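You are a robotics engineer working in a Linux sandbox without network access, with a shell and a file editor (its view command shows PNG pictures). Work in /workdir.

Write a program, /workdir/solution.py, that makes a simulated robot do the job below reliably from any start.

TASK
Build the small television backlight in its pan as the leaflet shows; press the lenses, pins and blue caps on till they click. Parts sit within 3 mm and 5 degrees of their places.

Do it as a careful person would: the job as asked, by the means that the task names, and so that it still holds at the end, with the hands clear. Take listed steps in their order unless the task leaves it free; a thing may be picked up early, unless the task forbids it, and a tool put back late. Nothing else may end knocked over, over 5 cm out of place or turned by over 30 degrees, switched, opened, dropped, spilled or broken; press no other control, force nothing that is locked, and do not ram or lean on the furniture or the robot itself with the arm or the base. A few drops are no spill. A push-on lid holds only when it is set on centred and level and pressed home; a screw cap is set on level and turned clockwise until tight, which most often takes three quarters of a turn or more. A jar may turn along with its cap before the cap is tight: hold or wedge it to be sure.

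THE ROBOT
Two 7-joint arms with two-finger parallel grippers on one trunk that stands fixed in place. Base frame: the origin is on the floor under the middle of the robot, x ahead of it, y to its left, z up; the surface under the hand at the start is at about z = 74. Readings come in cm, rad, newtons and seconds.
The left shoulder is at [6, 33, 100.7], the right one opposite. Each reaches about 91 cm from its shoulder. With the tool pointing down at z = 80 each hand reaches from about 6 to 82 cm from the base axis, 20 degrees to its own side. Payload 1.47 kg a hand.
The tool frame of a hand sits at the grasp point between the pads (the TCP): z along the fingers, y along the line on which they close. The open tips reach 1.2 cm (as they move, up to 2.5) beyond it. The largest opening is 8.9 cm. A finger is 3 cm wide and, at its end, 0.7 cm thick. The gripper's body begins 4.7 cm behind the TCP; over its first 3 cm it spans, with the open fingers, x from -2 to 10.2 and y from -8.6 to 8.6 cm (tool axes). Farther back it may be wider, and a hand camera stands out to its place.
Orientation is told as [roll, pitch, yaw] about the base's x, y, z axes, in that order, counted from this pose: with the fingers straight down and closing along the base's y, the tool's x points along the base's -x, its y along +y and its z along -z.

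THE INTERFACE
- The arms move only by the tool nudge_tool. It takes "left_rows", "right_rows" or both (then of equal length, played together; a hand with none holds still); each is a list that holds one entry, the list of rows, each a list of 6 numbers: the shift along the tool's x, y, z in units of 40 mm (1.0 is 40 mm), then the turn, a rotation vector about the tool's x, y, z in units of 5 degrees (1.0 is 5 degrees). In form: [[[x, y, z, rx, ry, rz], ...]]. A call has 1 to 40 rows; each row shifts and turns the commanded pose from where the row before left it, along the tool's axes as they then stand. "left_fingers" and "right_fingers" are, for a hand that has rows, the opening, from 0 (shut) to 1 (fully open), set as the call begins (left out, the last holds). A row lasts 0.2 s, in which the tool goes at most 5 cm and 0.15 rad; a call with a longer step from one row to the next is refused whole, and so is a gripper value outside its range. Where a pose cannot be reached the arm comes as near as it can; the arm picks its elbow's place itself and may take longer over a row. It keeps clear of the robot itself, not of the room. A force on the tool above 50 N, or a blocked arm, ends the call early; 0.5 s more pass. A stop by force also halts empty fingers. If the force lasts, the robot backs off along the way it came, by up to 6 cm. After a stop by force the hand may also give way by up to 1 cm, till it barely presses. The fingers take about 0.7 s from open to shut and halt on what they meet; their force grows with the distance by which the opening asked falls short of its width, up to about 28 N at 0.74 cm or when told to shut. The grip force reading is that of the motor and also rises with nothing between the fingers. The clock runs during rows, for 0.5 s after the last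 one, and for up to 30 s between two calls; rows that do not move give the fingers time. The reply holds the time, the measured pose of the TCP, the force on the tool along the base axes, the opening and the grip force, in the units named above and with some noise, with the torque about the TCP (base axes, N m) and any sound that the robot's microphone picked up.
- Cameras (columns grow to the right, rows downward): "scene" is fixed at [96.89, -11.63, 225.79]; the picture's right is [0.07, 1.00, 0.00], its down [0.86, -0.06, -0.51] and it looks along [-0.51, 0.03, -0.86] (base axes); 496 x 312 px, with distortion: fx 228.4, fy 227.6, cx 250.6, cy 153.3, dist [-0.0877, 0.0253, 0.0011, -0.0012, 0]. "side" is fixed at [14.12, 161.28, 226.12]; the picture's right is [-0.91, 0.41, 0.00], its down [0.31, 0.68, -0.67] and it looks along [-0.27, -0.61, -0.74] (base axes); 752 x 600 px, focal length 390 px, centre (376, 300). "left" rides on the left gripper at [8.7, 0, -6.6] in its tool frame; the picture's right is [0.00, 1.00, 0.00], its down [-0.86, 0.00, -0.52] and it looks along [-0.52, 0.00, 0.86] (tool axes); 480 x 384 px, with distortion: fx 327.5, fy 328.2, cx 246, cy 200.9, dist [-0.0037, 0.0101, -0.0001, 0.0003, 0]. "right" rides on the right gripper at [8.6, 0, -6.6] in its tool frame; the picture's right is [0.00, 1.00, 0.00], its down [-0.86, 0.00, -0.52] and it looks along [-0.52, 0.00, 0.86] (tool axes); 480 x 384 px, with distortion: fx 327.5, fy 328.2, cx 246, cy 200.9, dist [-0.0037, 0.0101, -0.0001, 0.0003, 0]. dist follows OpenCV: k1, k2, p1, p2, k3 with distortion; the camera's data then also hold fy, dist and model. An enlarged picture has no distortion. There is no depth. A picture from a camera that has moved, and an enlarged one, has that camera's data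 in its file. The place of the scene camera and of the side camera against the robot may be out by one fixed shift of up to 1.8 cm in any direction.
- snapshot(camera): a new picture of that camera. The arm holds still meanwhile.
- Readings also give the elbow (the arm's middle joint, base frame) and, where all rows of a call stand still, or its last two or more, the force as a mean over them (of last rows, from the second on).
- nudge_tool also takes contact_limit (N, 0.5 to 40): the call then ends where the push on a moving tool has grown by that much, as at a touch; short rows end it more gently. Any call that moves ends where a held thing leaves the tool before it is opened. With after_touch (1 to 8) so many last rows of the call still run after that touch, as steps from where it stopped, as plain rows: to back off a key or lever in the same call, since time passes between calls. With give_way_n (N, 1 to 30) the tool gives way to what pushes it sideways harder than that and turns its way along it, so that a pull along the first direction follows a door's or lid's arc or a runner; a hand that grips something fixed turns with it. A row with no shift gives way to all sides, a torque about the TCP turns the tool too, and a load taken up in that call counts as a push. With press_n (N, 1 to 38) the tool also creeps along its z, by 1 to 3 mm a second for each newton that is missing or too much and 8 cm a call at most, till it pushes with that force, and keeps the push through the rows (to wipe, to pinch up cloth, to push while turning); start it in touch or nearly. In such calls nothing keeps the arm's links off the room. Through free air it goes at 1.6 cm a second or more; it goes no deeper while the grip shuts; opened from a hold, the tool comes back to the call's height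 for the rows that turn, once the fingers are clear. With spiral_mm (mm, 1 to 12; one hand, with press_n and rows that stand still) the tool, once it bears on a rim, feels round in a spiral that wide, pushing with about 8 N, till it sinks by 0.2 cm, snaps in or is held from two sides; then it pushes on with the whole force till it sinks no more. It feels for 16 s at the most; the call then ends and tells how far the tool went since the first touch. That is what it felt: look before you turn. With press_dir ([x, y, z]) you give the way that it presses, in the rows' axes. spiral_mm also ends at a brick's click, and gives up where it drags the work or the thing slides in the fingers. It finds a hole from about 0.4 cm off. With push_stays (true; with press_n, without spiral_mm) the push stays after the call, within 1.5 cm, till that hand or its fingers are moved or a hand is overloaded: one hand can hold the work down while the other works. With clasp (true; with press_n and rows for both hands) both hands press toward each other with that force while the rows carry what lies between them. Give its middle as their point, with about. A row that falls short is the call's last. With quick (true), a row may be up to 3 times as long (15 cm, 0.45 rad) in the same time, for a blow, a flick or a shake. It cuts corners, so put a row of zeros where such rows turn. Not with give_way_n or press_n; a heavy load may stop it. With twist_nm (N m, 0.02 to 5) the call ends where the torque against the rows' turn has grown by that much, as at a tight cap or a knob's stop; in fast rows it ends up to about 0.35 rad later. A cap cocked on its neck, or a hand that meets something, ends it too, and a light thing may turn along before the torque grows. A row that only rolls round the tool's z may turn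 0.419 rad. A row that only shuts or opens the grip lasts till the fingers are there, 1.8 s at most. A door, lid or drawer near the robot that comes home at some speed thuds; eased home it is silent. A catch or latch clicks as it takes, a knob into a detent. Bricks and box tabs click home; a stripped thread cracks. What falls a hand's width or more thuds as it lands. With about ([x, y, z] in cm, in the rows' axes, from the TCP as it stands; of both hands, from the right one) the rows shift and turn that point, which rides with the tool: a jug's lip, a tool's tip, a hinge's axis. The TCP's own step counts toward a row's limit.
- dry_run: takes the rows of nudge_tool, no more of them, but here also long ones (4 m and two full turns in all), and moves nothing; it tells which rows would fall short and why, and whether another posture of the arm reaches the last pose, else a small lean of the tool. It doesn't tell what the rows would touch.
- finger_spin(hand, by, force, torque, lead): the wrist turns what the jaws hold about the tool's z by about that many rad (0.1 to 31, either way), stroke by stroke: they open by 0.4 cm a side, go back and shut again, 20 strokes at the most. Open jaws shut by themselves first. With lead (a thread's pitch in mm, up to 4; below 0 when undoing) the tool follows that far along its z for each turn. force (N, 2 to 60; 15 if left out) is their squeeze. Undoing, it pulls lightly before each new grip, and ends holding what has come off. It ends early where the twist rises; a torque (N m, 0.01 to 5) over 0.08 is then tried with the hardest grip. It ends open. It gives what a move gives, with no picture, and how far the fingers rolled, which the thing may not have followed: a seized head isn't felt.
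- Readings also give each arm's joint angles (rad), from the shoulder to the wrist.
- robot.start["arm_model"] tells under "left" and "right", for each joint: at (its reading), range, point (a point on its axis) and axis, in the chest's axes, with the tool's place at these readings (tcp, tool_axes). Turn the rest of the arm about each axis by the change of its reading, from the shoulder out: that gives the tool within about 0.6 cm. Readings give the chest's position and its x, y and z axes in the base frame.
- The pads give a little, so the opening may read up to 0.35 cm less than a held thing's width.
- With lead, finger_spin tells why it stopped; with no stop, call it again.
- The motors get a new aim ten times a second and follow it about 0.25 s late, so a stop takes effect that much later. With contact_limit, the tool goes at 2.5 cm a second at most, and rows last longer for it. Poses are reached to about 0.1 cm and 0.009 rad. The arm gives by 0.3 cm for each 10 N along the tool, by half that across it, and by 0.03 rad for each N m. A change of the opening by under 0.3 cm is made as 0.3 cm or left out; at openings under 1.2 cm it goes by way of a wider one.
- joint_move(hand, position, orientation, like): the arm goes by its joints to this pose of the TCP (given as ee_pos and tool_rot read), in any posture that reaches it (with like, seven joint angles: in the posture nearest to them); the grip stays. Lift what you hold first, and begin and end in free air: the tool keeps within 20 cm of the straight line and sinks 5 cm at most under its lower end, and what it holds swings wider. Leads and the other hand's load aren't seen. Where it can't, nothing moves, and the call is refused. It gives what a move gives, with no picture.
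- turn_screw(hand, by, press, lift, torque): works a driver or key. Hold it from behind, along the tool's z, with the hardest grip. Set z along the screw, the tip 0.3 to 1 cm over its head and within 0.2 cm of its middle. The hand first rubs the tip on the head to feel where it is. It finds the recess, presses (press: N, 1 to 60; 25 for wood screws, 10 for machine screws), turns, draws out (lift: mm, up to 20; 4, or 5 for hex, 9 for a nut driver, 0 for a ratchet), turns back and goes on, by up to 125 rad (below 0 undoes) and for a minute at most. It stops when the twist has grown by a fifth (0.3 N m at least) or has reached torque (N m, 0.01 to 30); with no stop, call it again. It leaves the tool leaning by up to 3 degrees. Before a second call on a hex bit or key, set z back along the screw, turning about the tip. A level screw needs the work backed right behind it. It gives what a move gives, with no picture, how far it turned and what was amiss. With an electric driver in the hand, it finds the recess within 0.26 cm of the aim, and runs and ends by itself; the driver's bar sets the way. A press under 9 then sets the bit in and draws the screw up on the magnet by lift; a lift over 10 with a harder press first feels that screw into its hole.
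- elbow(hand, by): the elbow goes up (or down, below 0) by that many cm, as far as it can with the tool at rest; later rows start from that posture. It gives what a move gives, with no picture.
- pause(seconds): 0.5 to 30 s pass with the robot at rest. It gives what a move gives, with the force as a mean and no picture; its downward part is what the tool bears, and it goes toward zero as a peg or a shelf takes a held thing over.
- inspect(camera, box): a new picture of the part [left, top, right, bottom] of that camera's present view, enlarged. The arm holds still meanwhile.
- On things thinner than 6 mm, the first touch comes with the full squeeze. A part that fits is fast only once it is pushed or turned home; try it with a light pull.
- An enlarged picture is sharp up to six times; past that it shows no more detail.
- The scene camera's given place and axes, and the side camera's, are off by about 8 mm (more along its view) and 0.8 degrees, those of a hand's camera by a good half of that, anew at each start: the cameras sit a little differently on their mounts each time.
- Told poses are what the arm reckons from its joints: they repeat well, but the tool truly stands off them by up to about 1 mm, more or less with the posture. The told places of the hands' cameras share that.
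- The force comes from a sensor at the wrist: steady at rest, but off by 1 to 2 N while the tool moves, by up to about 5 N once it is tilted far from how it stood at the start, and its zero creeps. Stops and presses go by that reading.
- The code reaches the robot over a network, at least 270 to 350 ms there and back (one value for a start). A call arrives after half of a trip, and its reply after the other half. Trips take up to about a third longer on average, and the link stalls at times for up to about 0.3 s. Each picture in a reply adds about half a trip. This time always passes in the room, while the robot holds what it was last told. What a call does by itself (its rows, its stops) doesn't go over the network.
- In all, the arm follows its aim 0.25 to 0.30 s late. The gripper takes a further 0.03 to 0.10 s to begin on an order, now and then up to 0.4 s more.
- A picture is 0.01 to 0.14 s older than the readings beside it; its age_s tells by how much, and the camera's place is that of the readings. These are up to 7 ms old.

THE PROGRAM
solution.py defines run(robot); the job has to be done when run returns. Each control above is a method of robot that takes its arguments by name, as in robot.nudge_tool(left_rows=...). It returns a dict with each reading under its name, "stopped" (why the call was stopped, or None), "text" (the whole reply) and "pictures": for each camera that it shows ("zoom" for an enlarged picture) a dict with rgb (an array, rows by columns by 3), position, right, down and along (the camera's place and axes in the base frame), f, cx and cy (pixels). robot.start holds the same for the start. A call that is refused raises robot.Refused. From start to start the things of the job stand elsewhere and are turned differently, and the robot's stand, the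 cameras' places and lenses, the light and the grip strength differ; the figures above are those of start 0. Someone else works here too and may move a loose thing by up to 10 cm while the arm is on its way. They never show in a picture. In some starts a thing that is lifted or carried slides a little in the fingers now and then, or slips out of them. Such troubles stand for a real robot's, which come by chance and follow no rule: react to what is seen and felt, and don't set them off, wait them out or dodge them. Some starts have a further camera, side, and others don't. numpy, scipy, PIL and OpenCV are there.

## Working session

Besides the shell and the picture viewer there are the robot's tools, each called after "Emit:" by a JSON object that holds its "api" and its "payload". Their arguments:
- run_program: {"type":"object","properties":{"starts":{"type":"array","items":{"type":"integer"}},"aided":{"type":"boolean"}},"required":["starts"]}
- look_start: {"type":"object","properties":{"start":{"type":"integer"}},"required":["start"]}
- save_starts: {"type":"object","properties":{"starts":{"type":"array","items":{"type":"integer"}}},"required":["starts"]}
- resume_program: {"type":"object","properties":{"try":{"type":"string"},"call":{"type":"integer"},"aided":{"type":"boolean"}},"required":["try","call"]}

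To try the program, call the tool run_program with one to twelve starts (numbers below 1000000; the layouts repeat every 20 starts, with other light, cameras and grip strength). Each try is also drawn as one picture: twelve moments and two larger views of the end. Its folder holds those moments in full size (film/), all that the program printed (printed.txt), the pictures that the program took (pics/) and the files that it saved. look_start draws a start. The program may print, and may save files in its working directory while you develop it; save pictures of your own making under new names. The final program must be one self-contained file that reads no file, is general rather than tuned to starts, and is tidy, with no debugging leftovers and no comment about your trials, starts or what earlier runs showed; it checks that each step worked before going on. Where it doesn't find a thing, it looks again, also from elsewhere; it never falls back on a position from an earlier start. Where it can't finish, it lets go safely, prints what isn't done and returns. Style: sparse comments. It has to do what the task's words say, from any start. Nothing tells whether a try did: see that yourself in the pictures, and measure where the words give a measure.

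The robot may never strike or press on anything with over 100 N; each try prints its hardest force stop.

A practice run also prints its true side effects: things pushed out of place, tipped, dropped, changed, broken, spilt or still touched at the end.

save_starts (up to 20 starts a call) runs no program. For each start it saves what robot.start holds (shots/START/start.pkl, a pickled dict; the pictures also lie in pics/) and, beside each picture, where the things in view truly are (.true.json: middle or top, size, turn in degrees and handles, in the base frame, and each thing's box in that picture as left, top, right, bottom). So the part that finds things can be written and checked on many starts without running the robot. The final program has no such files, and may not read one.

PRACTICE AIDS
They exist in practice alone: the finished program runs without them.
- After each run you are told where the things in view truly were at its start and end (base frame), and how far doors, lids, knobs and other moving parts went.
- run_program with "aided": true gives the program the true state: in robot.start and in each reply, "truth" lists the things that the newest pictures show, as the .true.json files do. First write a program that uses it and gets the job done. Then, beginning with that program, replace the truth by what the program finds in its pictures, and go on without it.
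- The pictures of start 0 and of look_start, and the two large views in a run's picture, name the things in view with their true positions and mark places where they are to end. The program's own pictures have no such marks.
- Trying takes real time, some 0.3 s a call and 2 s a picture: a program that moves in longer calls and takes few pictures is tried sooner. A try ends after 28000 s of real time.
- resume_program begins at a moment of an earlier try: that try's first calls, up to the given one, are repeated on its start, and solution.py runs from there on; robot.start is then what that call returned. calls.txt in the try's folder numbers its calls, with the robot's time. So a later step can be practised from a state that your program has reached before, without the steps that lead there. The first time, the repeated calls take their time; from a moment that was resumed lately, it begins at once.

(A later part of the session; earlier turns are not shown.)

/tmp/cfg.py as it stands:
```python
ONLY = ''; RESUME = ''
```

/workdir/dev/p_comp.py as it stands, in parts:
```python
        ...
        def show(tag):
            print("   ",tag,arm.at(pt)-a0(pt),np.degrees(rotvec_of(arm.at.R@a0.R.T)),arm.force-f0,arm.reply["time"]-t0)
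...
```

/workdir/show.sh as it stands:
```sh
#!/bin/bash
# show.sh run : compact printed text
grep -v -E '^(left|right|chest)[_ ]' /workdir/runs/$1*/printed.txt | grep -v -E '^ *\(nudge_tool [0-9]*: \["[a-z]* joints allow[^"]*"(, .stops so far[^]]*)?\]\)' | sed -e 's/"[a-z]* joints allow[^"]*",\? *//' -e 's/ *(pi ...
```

View /workdir/runs/021_start65/film.png

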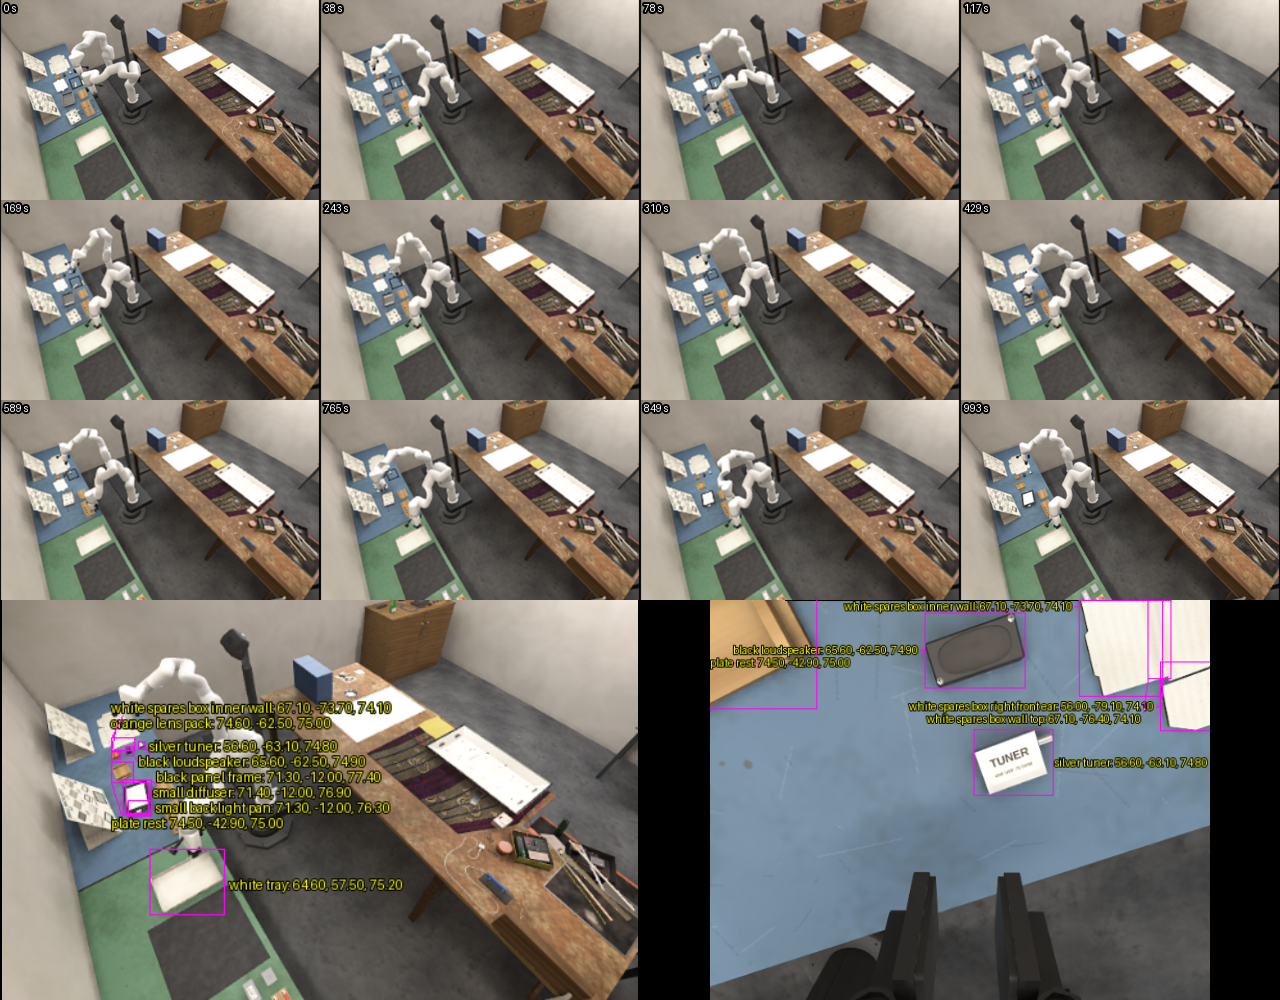

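```bash
cd /workdir; for s in 60 62; do echo "=== $s"; W=190 ./show.sh 021_start$s | grep -v -E '^ *(aim|sway|down|pan |seat |press)|hold firm|^ *$' | tail -52; done
```

```text
=== 60
#1 #2 #3 #4 #5 #6 #7 #8 #9 #10 [('strip', [48.8, -24.9, 75.6]), ('strip', [47.4, -43.2, 74.7]), ('strip', [74.7, 8.5, 74.3]), ('pin', [69.0, -1.6, 75.0]), ('pin', [77.4, -1.2, 74.9]), ('cap'
## checkpoint 24 t 44 done 0
 untangle [-2.6 -.23 2.06 2.03 .34 .77 -.37]
#11 #12 strip .95 2 [ 48.82 -25.04 75.62] 19.77
 level .32 [ 48.87 -25.05 74.93]
 pick strip left fit 1.8 [ 46.4 -23.5 77.6] [-52. 45. 15.]
 short -.04 False width 1.79 [-.1 .1 .6]
#15 pan .92 [ .07 -.04 -.06] .01 .36
#18 pan .92 [ .03 -.03 .1 ] -.11 .11
#21 pan .92 [. .01 .11] .03 .12
#22 seated .68 pan .92 [[-.03, -.02, -.03], [-.03, -.02, -.03], [-.06, -.01, -.31], [-.06, -.02, -.31]]
## checkpoint 67 t 139 done 1
#23 #24 strip .92 1 [ 47.43 -43.31 74.61] 28.33
 level .4 [ 47.28 -43.34 74.99]
 pick strip right fit 9.8 [ 46.3 -46.8 77.1] [-95. 16. 29.]
 short .08 True width 1.79 [-1.2 -.3 2.8]
#27 pan .78 [-.04 .01 .09] -.26 .07
#28 seated .90 pan .83 [[-.01, .06, -.13], [-.01, .06, -.13], [-.02, .06, .0], [-.02, .06, .01]]
## checkpoint 94 t 193 done 2
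#29 #30 strip .62 2 [74.72 8.51 74.19] 10.63
 level .51 [74.74 8.54 74.2 ]
strip: there is no room for the fingers
## checkpoint 99 t 204 done 2
#31 large .86 [73.36 12.86 73.97] .27
 level .79 [73.34 12.83 74. ]
 pick reflector left fit .1 [66.8 11.9 77.4] [-82. -. 26.]
 short -.05 False width .08 [-.2 .3 .2]
 set down [66.74 11.92 77.35] [-81.91 -.29 26.13] 1.71
#33 #34 strip .62 2 [74.58 8.59 73.92] 14.99
 level .43 [74.58 8.54 74.27]
strip: there is no room for the fingers
## checkpoint 117 t 241 done 2
#35 #36 strip .62 2 [74.59 8.59 73.95] 15.46
 level .43 [74.58 8.53 74.27]
strip: there is no room for the fingers
## checkpoint 121 t 250 done 2
#37 #38 strip .6 2 [74.56 8.59 73.95] 8.97
 level .42 [74.59 8.57 74.27]
strip: there is no room for the fingers
## checkpoint 125 t 259 done 2
#39 #40 strip .6 2 [74.57 8.6 73.96] 15.21
 level .42 [74.57 8.54 74.27]
strip: there is no room for the fingers
## checkpoint 129 t 267 done 2
#41 #42 strip .57 2 [74.58 8.6 74. ] 11.88
 level .44 [74.58 8.55 74.27]
strip: there is no room for the fingers
dev abort
 END {'strip': 1, 'lens': 6, 'reflector': 1, 'pin': 2, 'diffuser': 1, 'frame': 1, 'cap': 4}
=== 62
#19 #20 strip .94 2 [80. -9.24 73.95] 2.24
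 level .9 [80. -9.25 74. ]
strip: there is no room for the fingers
## checkpoint 72 t 142 done 1
#21 #22 strip .05 0 [ 52.99 -35.13 75.38] 16.84
 level .02 [ 52.81 -34.61 75. ]
strip: it isn't where it was seen
#23 #24 #25 search strip [(array([ 56.6, -31.6, 73.9]), np.float64(.91))]
## checkpoint 82 t 155 done 1
#26 #27 strip .94 2 [ 56.64 -31.56 73.94] 1.42
 level .89 [ 56.65 -31.55 74. ]
 pick strip right fit 2.9 [ 55.2 -31.7 76.7] [ 7. 15. .]
 short .11 True width 1.76 [.1 .6 3.9]
#30 pan .86 [ .07 -.09 .03] -.02 .21
#31 seated .77 pan .87 [[-.03, .04, -.31], [-.03, .05, -.34], [-.02, .04, -.02], [-.02, .04, -.05]]
## checkpoint 105 t 196 done 2
 drag right [80.45 -7.88 76.99] [17.8 20. . ] [ .74 -10.97 . ]
#32 #33 strip .57 0 [ 81.27 -20.43 73.82] .73
 level .43 [ 81.26 -20.4 74. ]
strip: there is no room for the fingers
## checkpoint 119 t 230 done 2
#34 #35 strip .64 0 [ 81.25 -20.42 74.03] 4.89
 level .64 [ 81.24 -20.42 74. ]
#36 strip .54 0 [ 81.24 -20.43 73.86] 1.97
 level .53 [ 81.25 -20.42 74. ]
strip: it isn't where it was seen
#37 #38 #39 search strip [(array([ 81.1, -18.7, 73.9]), np.float64(.95))]
## checkpoint 131 t 250 done 2
#40 #41 strip .93 2 [ 81.16 -18.64 73.87] .34
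 level .79 [ 81.15 -18.63 74. ]
 pick strip right fit 8.3 [ 81.3 -20.8 76.6] [68. 29. .]
 short .31 True width .00 [-.1 -.3 5.3]
strip: the fingers didn't close on it
## checkpoint 144 t 275 done 2
#42 #43 strip .96 2 [ 81.4 -18.7 73.93] 1.17
 level .91 [ 81.4 -18.69 74. ]
 pick strip right fit 10.7 [ 81.4 -19.8 76.8] [65. 29. .]
 short .20 True width .00 [ 1.4 -.8 4.5]
strip: the fingers didn't close on it
## checkpoint 158 t 299 done 2
#44 #45 strip .95 2 [ 80.9 -18.5 73.89] .27
 level .84 [ 80.9 -18.5 74. ]
 pick strip right fit 11.9 [ 80.6 -21.4 76.6] [76. 45. -.]
 short .35 True width .00 [-1.2 -.6 5. ]
strip: the fingers didn't close on it
## checkpoint 172 t 322 done 2
#46 #47 strip .2 0 [ 81.11 -18.83 73.97] 25.70
 level .17 [ 81.03 -18.82 74. ]
strip: it isn't where it was seen
#48 #49 #50 search strip [(array([ 82. , -18.9, 73.9]), np.float64(.95))]
dev abort
 END {'strip': 1, 'lens': 6, 'reflector': 1, 'pin': 2, 'diffuser': 1, 'frame': 1, 'cap': 4}
```

```bash
cd /workdir; cat > short.sh <<'E'
#!/bin/bash
W=${W:-150} ./show.sh $1 | grep -v -E '^ *(aim|sway|down|pan |seat |press|level)|hold firm|^ *$|heard: snap|^#[0-9]* pan|untangle' | sed -e 's/array(//g; s/np.float64//g; s/## checkpoint/##/'
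E
chmod +x short.sh; for s in 63 64 ; do echo "=== $s"; ./short.sh 021_start$s | tail -48; done; echo === 67;  ./short.sh 021_start67 | tail -50
```

```text
=== 63
 pick strip right fit 3.5 [ 58. -34. 76.8] [-96. 29. -.]
 short .25 True width 1.76 [-2.5 -.3 6.6]
 (nudge_tool 84: ['stopped in row 4 (right hand): the held thing left the tool; the commanded pose is now the measured one'])
strip: it slipped out of the fingers
#27 #28 #29 search strip [([ 57.9, -35.9, 74.1]), (.87))]
## 91 t 178 done 1
#30 #31 strip .89 2 [ 57.84 -35.72 74.04] 1.13
 pick strip right fit 3.3 [ 57.6 -37.8 76.8] [83. 29. .]
 short .29 True width 1.76 [-2. .5 6.4]
 (nudge_tool 108: ['stopped in row 14 (right hand): the held thing left the tool; the commanded pose is now the measured one'])
strip: it slipped out of the fingers
#33 #34 #35 search strip [([ 68.2, -16.6, 76.1]), (.8))]
## 114 t 221 done 1
#36 #37 strip .9 2 [ 68.3 -16.68 76.27] 21.78
 pick strip right fit 1.4 [ 68.3 -15.8 78.9] [67. 8. -8.]
 short -.12 False width 1.79 [ .3 -.5 .1]
 set down [ 68.38 -15.76 78.76] [67.7 8.19 -7.79] 21.77
## 130 t 252 done 1
#39 #40 strip .88 2 [ 68.43 -16.68 76.25] 22.55
 pick strip right fit 1.9 [ 68.4 -15.7 78.8] [69. 8. -9.]
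 short -.09 False width 1.79 [ .5 -.4 -.2]
#44 seated .78 pan .88 [[-.04, .02, -.04], [-.04, .03, -.04], [-.0, .02, -.34], [-.0, .03, -.34]]
## 153 t 288 done 2
#45 #46 strip .54 0 [ 60.19 -29.39 74.06] 1.92
strip: it isn't where it was seen
#47 #48 #49 search strip [([ 60.1, -29.2, 74.1]), (.86))]
## 164 t 303 done 2
#50 #51 strip .51 0 [ 60.15 -29.28 73.97] 2.08
strip: it isn't where it was seen
#52 #53 #54 search strip [([ 60.1, -29.1, 74.1]), (.85))]
## 174 t 318 done 2
#55 #56 strip .5 0 [ 60.15 -29.25 74.06] 4.64
strip: it isn't where it was seen
#57 #58 #59 search strip [([ 60.1, -29.1, 74.1]), (.85))]
## 184 t 332 done 2
#60 #61 strip .55 0 [ 60.07 -29.06 74.02] 6.21
strip: it isn't where it was seen
#62 #63 #64 search strip [([ 60.1, -29.1, 74.1]), (.85))]
## 194 t 346 done 2
#65 #66 strip .53 0 [ 60.04 -29.08 73.88] 2.86
strip: it isn't where it was seen
#67 #68 #69 search strip [([ 60.1, -29.1, 74. ]), (.85))]
## 204 t 359 done 2
#70 #71 strip .51 0 [ 60.06 -29.07 73.89] 4.99
strip: it isn't where it was seen
#72 #73 #74 search strip [([ 60.1, -29.1, 74.1]), (.85))]
dev abort
 END {'strip': 1, 'lens': 6, 'reflector': 1, 'pin': 2, 'diffuser': 1, 'frame': 1, 'cap': 4}
=== 64
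#1 #2 #3 #4 #5 #6 #7 #8 #9 #10 [('strip', [52.7, -24.2, 74.4]), ('strip', [59.9, -37.3, 74.5]), ('strip', [66.6, 21.5, 75.5]), ('pin', [48.4, 6.2, 74.
## 23 t 40 done 0
#11 #12 strip .83 2 [66.7 21.53 75.45] 21.20
 pick strip left fit 1.2 [67.1 20.7 78.3] [50. 15. 17.]
 short -.05 False width 1.80 [ .4 -.3 .1]
#16 seated .69 pan .91 [[-.04, -.0, -.27], [-.04, -.01, -.29], [-.06, -.01, .04], [-.06, -.01, .02]]
## 48 t 100 done 1
#17 #18 strip .94 2 [ 59.89 -37.29 74.49] 6.77
 pick strip right fit 1.6 [ 58.8 -38.1 77.1] [46. 35. -4.]
 short -.14 True width 1.80 [-.8 1.4 4.4]
 set down [ 57.88 -41.9 76.61] [-60. 29.17 .3 ] .00
## 68 t 138 done 1
#20 #21 strip .85 2 [ 52.76 -24.15 74.47] 28.53
 pick strip right shift 26.1 [ 49.7 -24.4 76.8] [ 13. -13. 3.]
 short -.05 True width .32 [-.1 -.6 3. ]
strip: the fingers didn't close on it
## 84 t 169 done 1
#22 #23 strip .92 2 [ 58.51 -43.02 73.89] .88
 pick strip right fit 3.4 [ 57.4 -41.2 76.7] [-62. 29. 1.]
 short .26 True width 1.76 [-1.6 -.8 4.2]
#27 seated .71 pan .92 [[-.01, -.01, .02], [-.01, -.02, .03], [-.04, -.01, -.31], [-.04, -.01, -.31]]
## 107 t 209 done 2
#28 #29 strip .3 0 [ 52.47 -24.34 75.52] 1.35
strip: it isn't where it was seen
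#30 #31 #32 search strip []
#33 #34 #35 #36 #37 #38 #39 #40 #41 #42 search strip []
#43 #44 #45 #46 #47 #48 #49 #50 #51 #52 #53 #54 #55 #56 #57 #58 #59 search strip []
## 177 t 337 done 2
#60 #61 #62 #63 #64 #65 #66 #67 #68 #69 search strip []
#70 #71 #72 #73 #74 #75 #76 #77 #78 #79 #80 #81 #82 #83 #84 #85 #86 search strip []
 END {'strip': 1, 'lens': 6, 'reflector': 1, 'pin': 2, 'diffuser': 1, 'frame': 1, 'cap': 4}
=== 67
 short .06 False width 1.71 [. .2 .6]
 (nudge_tool 161: ['stopped in row 4 (right hand): the held thing left the tool; the commanded pose is now the measured one'])
lens: it slipped out of the fingers
#43 #44 #45 search lens [([58.4, 9.3, 75.3]), (.81))]
## 169 t 305 done 5
#46 pick lens right fit 2.4 [53.7 1.5 78.5] [12. 25. -.]
 short -.02 False width 1.71 [-.4 .1 .2]
## 192 t 346 done 6
#50 pick lens right fit 2.4 [53.6 9.5 78.5] [36. 25. .]
 short .01 False width 1.71 [. .4 .2]
lens: it slipped out of the fingers
 (nudge_tool 203: ['stopped in row 1 (right hand): the held thing left the tool; the commanded pose is now the measured one'])
#52 #53 #54 search lens [([ 50.6, -32.8, 76.5]), (.67))]
## 209 t 374 done 6
#55 round .61 66 .33 [ 50.53 -32.53 76.84] [ 50.63 -32.55 76.49]
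 pick lens right shift 17.4 [ 50.6 -32.5 78.9] [-. 15. .]
 short .02 False width .00 [-.1 -.2 .5]
lens: the fingers didn't close on it
## 217 t 393 done 6
#56 pick lens right fit 2.4 [58.7 9.5 78.5] [36. 25. .]
 short -.04 False width 1.71 [ .4 .5 -.3]
## 238 t 428 done 7
#60 #61 round .51 97 .39 [ 50.31 -32.54 76.29] [ 50.2 -32.52 76.51]
#62 #63 round .28 98 .22 [ 50.33 -32.53 76.35] [ 50.45 -32.52 76.54]
lens: it isn't where it was seen
#64 #65 #66 search lens [([ 71.5, -37.9, 77.5]), (.63))]
## 253 t 446 done 7
#67 round .3 89 .29 [ 71.38 -38.59 77.48] [ 71.42 -38.67 77.58]
lens: it isn't where it was seen
#68 #69 #70 search lens [([ 63. , -24.1, 75.1]), (.66))]
## 262 t 467 done 7
#71 round .85 1 .83 [ 62.91 -23.93 74.97] [ 62.9 -23.93 74.78]
lens: there is no room for the fingers
## 264 t 475 done 7
#72 round .9 180 .89 [ 63.31 -11.75 74.17] [ 63.35 -11.77 74.29]
 pick lens left shift 17.9 [ 63.5 -11.9 77. ] [-36. 25. -.]
 short .02 False width 1.76 [-.7 .2 -.9]
 set down [64.5 -8.5 77.09] [-30. 25.1 -.11] 179.99
## 280 t 508 done 7
#74 round .91 179 .9 [64.19 -8.55 74.19] [64.22 -8.57 74.3 ]
 pick lens left shift 17.9 [64.3 -8.7 77. ] [-36. 25. -.]
 short -.02 False width 1.76 [-.5 .3 -.5]
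 set down [64.45 -8.41 77.04] [-60. 25.61 .23] 179.99
## 293 t 530 done 7
#76 round .91 179 .9 [64.23 -8.48 74.21] [64.26 -8.5 74.3 ]
 pick lens left shift 17.9 [64.4 -8.6 77. ] [-36. 25. -.]
 short .05 False width 1.76 [-.5 .2 -.5]
 set down [64.49 -8.52 77.12] [-60. 25.1 .23] 179.99
dev abort
 END {'lens': 2, 'reflector': 1, 'pin': 2, 'diffuser': 1, 'frame': 1, 'cap': 4}
```

```bash
cd /workdir; grep -c "slipped" runs/021_*/printed.txt; for s in 61 65 66; do echo "=== $s"; ./show.sh 021_start$s | grep -E '^[a-z]*: |fell short|keeps|search|pan found|set down|drag|False \[|stopped|reach' | cut -c1-150; done; echo; ./show.sh 021_start65 | tail -75 | cut -c1-130
```

```text
runs/021_start60/printed.txt:0
runs/021_start61/printed.txt:0
runs/021_start62/printed.txt:0
runs/021_start63/printed.txt:2
runs/021_start64/printed.txt:0
runs/021_start65/printed.txt:2
runs/021_start66/printed.txt:0
runs/021_start67/printed.txt:3
=== 61
 set down [71.17 12.75 77.18] [50.91 37.59 6.99] 10.49
 set down [ 57.48 -31.5 77.01] [-45. 66. -.] 40.00
 set down [54.46 -8.04 77. ] [45. 69. .] 37.11
pin: it isn't where it was seen
#68 #69 #70 search pin [(array([56.1, -6.5, 74.8]), np.float64(.8))]
 set down [58.98 3.03 77.03] [-45. 66. -.] 39.71
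 set down [55.83 -8.31 77.26] [30. .11 -.11] 8.38
 set down [ 61.61 -48.8 76.99] [-75. -4.22 -.79] .00
 set down [ 61.5 -48.69 76.79] [-75.09 -.11 -.17] 8.52
#120 #121 pan found .57 [.05 .15 .09] 91.35
cap: it isn't where it was seen
#131 #132 #133 search cap [(array([42.5, 14.6, 74.1]), np.float64(.73))]
#139 #140 pan found .54 [.13 .06 .11] 91.32
#148 #149 pan found .53 [-.02 .08 .09] 90.82
=== 65
 (nudge_tool 64: ['stopped in row 4 (right hand): the held thing left the tool; the commanded pose is now the measured one'])
strip: it slipped out of the fingers
#20 #21 #22 search strip [(array([ 56.7, -34.8, 74. ]), np.float64(.9))]
 (nudge_tool 83: ['stopped in row 8 (right hand): the held thing left the tool; the commanded pose is now the measured one'])
strip: it slipped out of the fingers
#26 #27 #28 search strip [(array([ 58.6, -30.7, 74.6]), np.float64(.94))]
strip: there is no room for the fingers
 set down [ 48.89 -62.41 76.83] [-90. . .] .00
 set down [ 59.03 -30.03 77.13] [-45. 66. -.] 39.88
 set down [48.22 -.12 76.94] [-75. 25.04 .23] 106.06
 set down [48.31 -.71 77.27] [105. 66. -.] 40.00
=== 66
 set down [75.09 -6.83 78.23] [45.01 22.29 . ] .00
 set down [65.61 -6.6 77.12] [-30. 24.98 -.17] 105.99
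 set down [ 59.37 -63.82 77.19] [60. 69. .] 39.97
 set down [65.07 -6.05 76.98] [-45. 66. -.] 40.22
frame: it isn't where it was seen
#84 #85 #86 search frame [(array([ 58.7, -55.2, 74. ]), np.float64(.81))]
 (nudge_tool 448: ['left hand out of reach, approached as far as the arm can: row 6 (row 6: the arm is stretched; short by 1.0 cm and .05 rad)'])
#103 #104 pan found .63 [-.01 .03 .05] 91.19

 press [ 1.1 -3.2 25.1] True [ .03 -.04 .02]
## checkpoint 406 t 753 done 12
#92 large .97 [ 74.43 -43.12 76.04] .21
 level .89 [ 74.44 -43.15 75.97]
 pick diffuser right fit 1.4 [ 73.5 -30. 77.9] [94. -. .]
 short .02 False width 2.41 [ .3 -1. 1.2]
#93 hold firm .80 [-.01 .08 .06] -.04 loose .82 [-.15 .17 .3 ] [-.35 -1.41 .61]
#94 hold firm .43 [-.08 -.09 -.04] -.17 loose .81 [ .03 -.01 -.57] [.01 2.39 .21]
 pan .69 [.01 .07 .08] .13 .05
 aim [-97. -2. -.] [ .03 -.02 -.03] [-.27 .03 -.15]
 sway 1.4 [ .4 -.7 .3]
 down .08 [ .2 -1.3 2.6]
#95 seated .89 pan .00 [[.01, .03, .19], [-.02, .03, .16], [.01, .09, .24], [-.02, .09, .2]]
## checkpoint 428 t 800 done 13
#96 large .81 [ 55.48 -57.91 74.03] .48
 level .77 [ 55.49 -57.94 74. ]
 pick frame right fit 1.2 [ 48.9 -62.4 76.7] [-90. -. .]
 short -.01 False width 1.60 [ .2 -1.3 .9]
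#97 hold firm .83 [ .06 -.05 -.06] -.1 loose .84 [ .04 -.02 -.11] [-.56 -.31 .02]
#98 hold firm .79 [ . . -.04] -.02 loose .80 [ .04 -.38 .89] [ .81 -.45 .09]
 pan .88 [ .05 -.19 .09] -.66 .1
 aim [-98. -. -.] [-.03 -.03 -.02] [ .05 -.06 -.14]
 sway 1.18 [.9 1.3 .1]
 down -.07 [. .4 1.9]
#99 seated .65 pan .00 [[.16, .07, .05], [.04, .07, .07], [.16, .25, .11], [.04, .25, .13]]
## checkpoint 447 t 841 done 14
#100 #101 round .81 1 .81 [49.19 16.21 74.51] [49.19 16.2 74.51]
#102 round .77 1 .77 [49.13 16.24 74.57] [49.14 16.24 74.57]
 pick cap right fit 1.9 [49.3 16.3 77.2] [24. 25. .]
 short .03 False width 1.29 [ .1 -1.2 .7]
#103 hold firm .66 [.06 . . ] .0 loose .70 [-.01 -.03 -.14] [ .01 -.94 . ]
#104 hold firm .58 [-. -. .] .0 loose .60 [-.09 -.01 -.14] [ .3 -1.01 .14]
#105 pan .74 [-.22 .04 -.14] .46 .05
 aim [11. 25. .] [ .01 -. -.02] [ .15 .03 -.31]
 down .73
 (nudge_tool 468: ['heard: snap'])
 press [ 4.6 -.5 18.2] True [-.08 -.02 -.09]
## checkpoint 471 t 886 done 15
#106 #107 round .82 1 .81 [47.48 5.76 74.42] [47.48 5.78 74.47]
 pick cap right fit 2.0 [47.5 5.9 77.1] [72. 25. .]
 short .00 False width 1.29 [ .4 -1.1 .8]
#108 hold firm .71 [.04 .02 . ] .0 loose .71 [ .02 -.02 -.07] [ .34 -.87 .16]
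#109 hold firm .65 [-. -. .] .0 loose .72 [.05 .02 .26] [ .2 -8.41 .11]
#110 pan .61 [-.01 .1 .02] -.28 .11
 aim [23. 25. -.] [.01 .02 .02] [ .14 -.06 -.12]
 down .15
 (nudge_tool 488: ['heard: snap'])
 press [ 5. -.9 21.5] True [ .01 -.03 -.26]
## checkpoint 491 t 919 done 16
#111 #112 round .79 0 .79 [76.92 4.54 74.49] [76.92 4.54 74.5 ]
 pick cap right fit 2.4 [76.8 4.5 77.2] [24. 32. -.]
 short -.00 False width 1.29 [ . -1. 1.2]
#113 hold firm .70 [.04 .02 . ] .0 loose .70 [.08 .04 .27] [ .17 -4.31 .12]
#114 hold firm .77 [ . -. .] .0 loose .78 [-.03 -.02 -.09] [-.11 -.58 -.07]
#115 pan .65 [-.01 . .07] -.12 .03
 aim [25. 32. .] [-.05 .01 -.04] [ .12 -.26 -.12]
 down .13
 (nudge_tool 512: ['heard: snap'])
 press [ 6.3 -.2 19.2] True [-.03 -.1 -.29]
## checkpoint 515 t 954 done 17
#116 #117 round .77 1 .77 [63.75 17.99 74.43] [63.77 17.99 74.48]
 pick cap right fit 1.9 [63.9 18.1 77.1] [36. 25. .]
 short -.03 False width 1.29 [ . -1. 1.1]
#118 hold firm .60 [ .01 -. . ] .0 loose .69 [.05 .03 .25] [ .41 -8.48 .23]
#119 hold firm .59 [-. . .] .0 loose .67 [-.04 .03 -.29] [.36 7.35 .21]
#120 pan .75 [-.06 -.01 .09] -.03 .09
 aim [-24. 33. -.] [.01 .02 .04] [.08 .09 .28]
 down .32
 (nudge_tool 534: ['heard: snap'])
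 press [ 2.7 -2.8 29. ] True [ .11 -.06 -.04]
## checkpoint 537 t 990 done 18



 END {}
```

```bash
cd /workdir; ls; wc -l src/*; cat build.sh mk.sh
```

```text
alltruth.txt
build.sh
dev
mk.sh
mont.py
out
pics
probe_base.py
runs
short.sh
shots
show.sh
solution.py
src
start0
  113 src/10_geometry.py
   60 src/20_view.py
  170 src/22_edges.py
   98 src/24_parts.py
   55 src/25_heights.py
  250 src/26_survey.py
  100 src/28_bench.py
  259 src/30_hand.py
  262 src/34_grasps.py
  119 src/40_moves.py
  118 src/42_measure.py
  294 src/44_job.py
 1898 total
#!/bin/bash
# build.sh [extra files]: concatenates src/*.py (or only those below 40 when extras are given) into solution.py
cd /workdir
python3 - "$@" <<'PY'
import sys,glob
fs=sorted(glob.glob('src/*.py'))
out='\n\n\n'.join(open(f).read().strip('\n') for f in fs+sys.argv[1:])+'\n'
compile(out,'solution.py','exec'); open('solution.py','w').write(out); print(len(out.split('\n')),'lines')
PY
#!/bin/bash
# mk.sh "only kinds" [resume state file] : dev build
cd /workdir; echo "ONLY = '$1'; RESUME = '$2'" > /tmp/cfg.py; ./build.sh dev/p_dev.py /tmp/cfg.py ${@:3}
```

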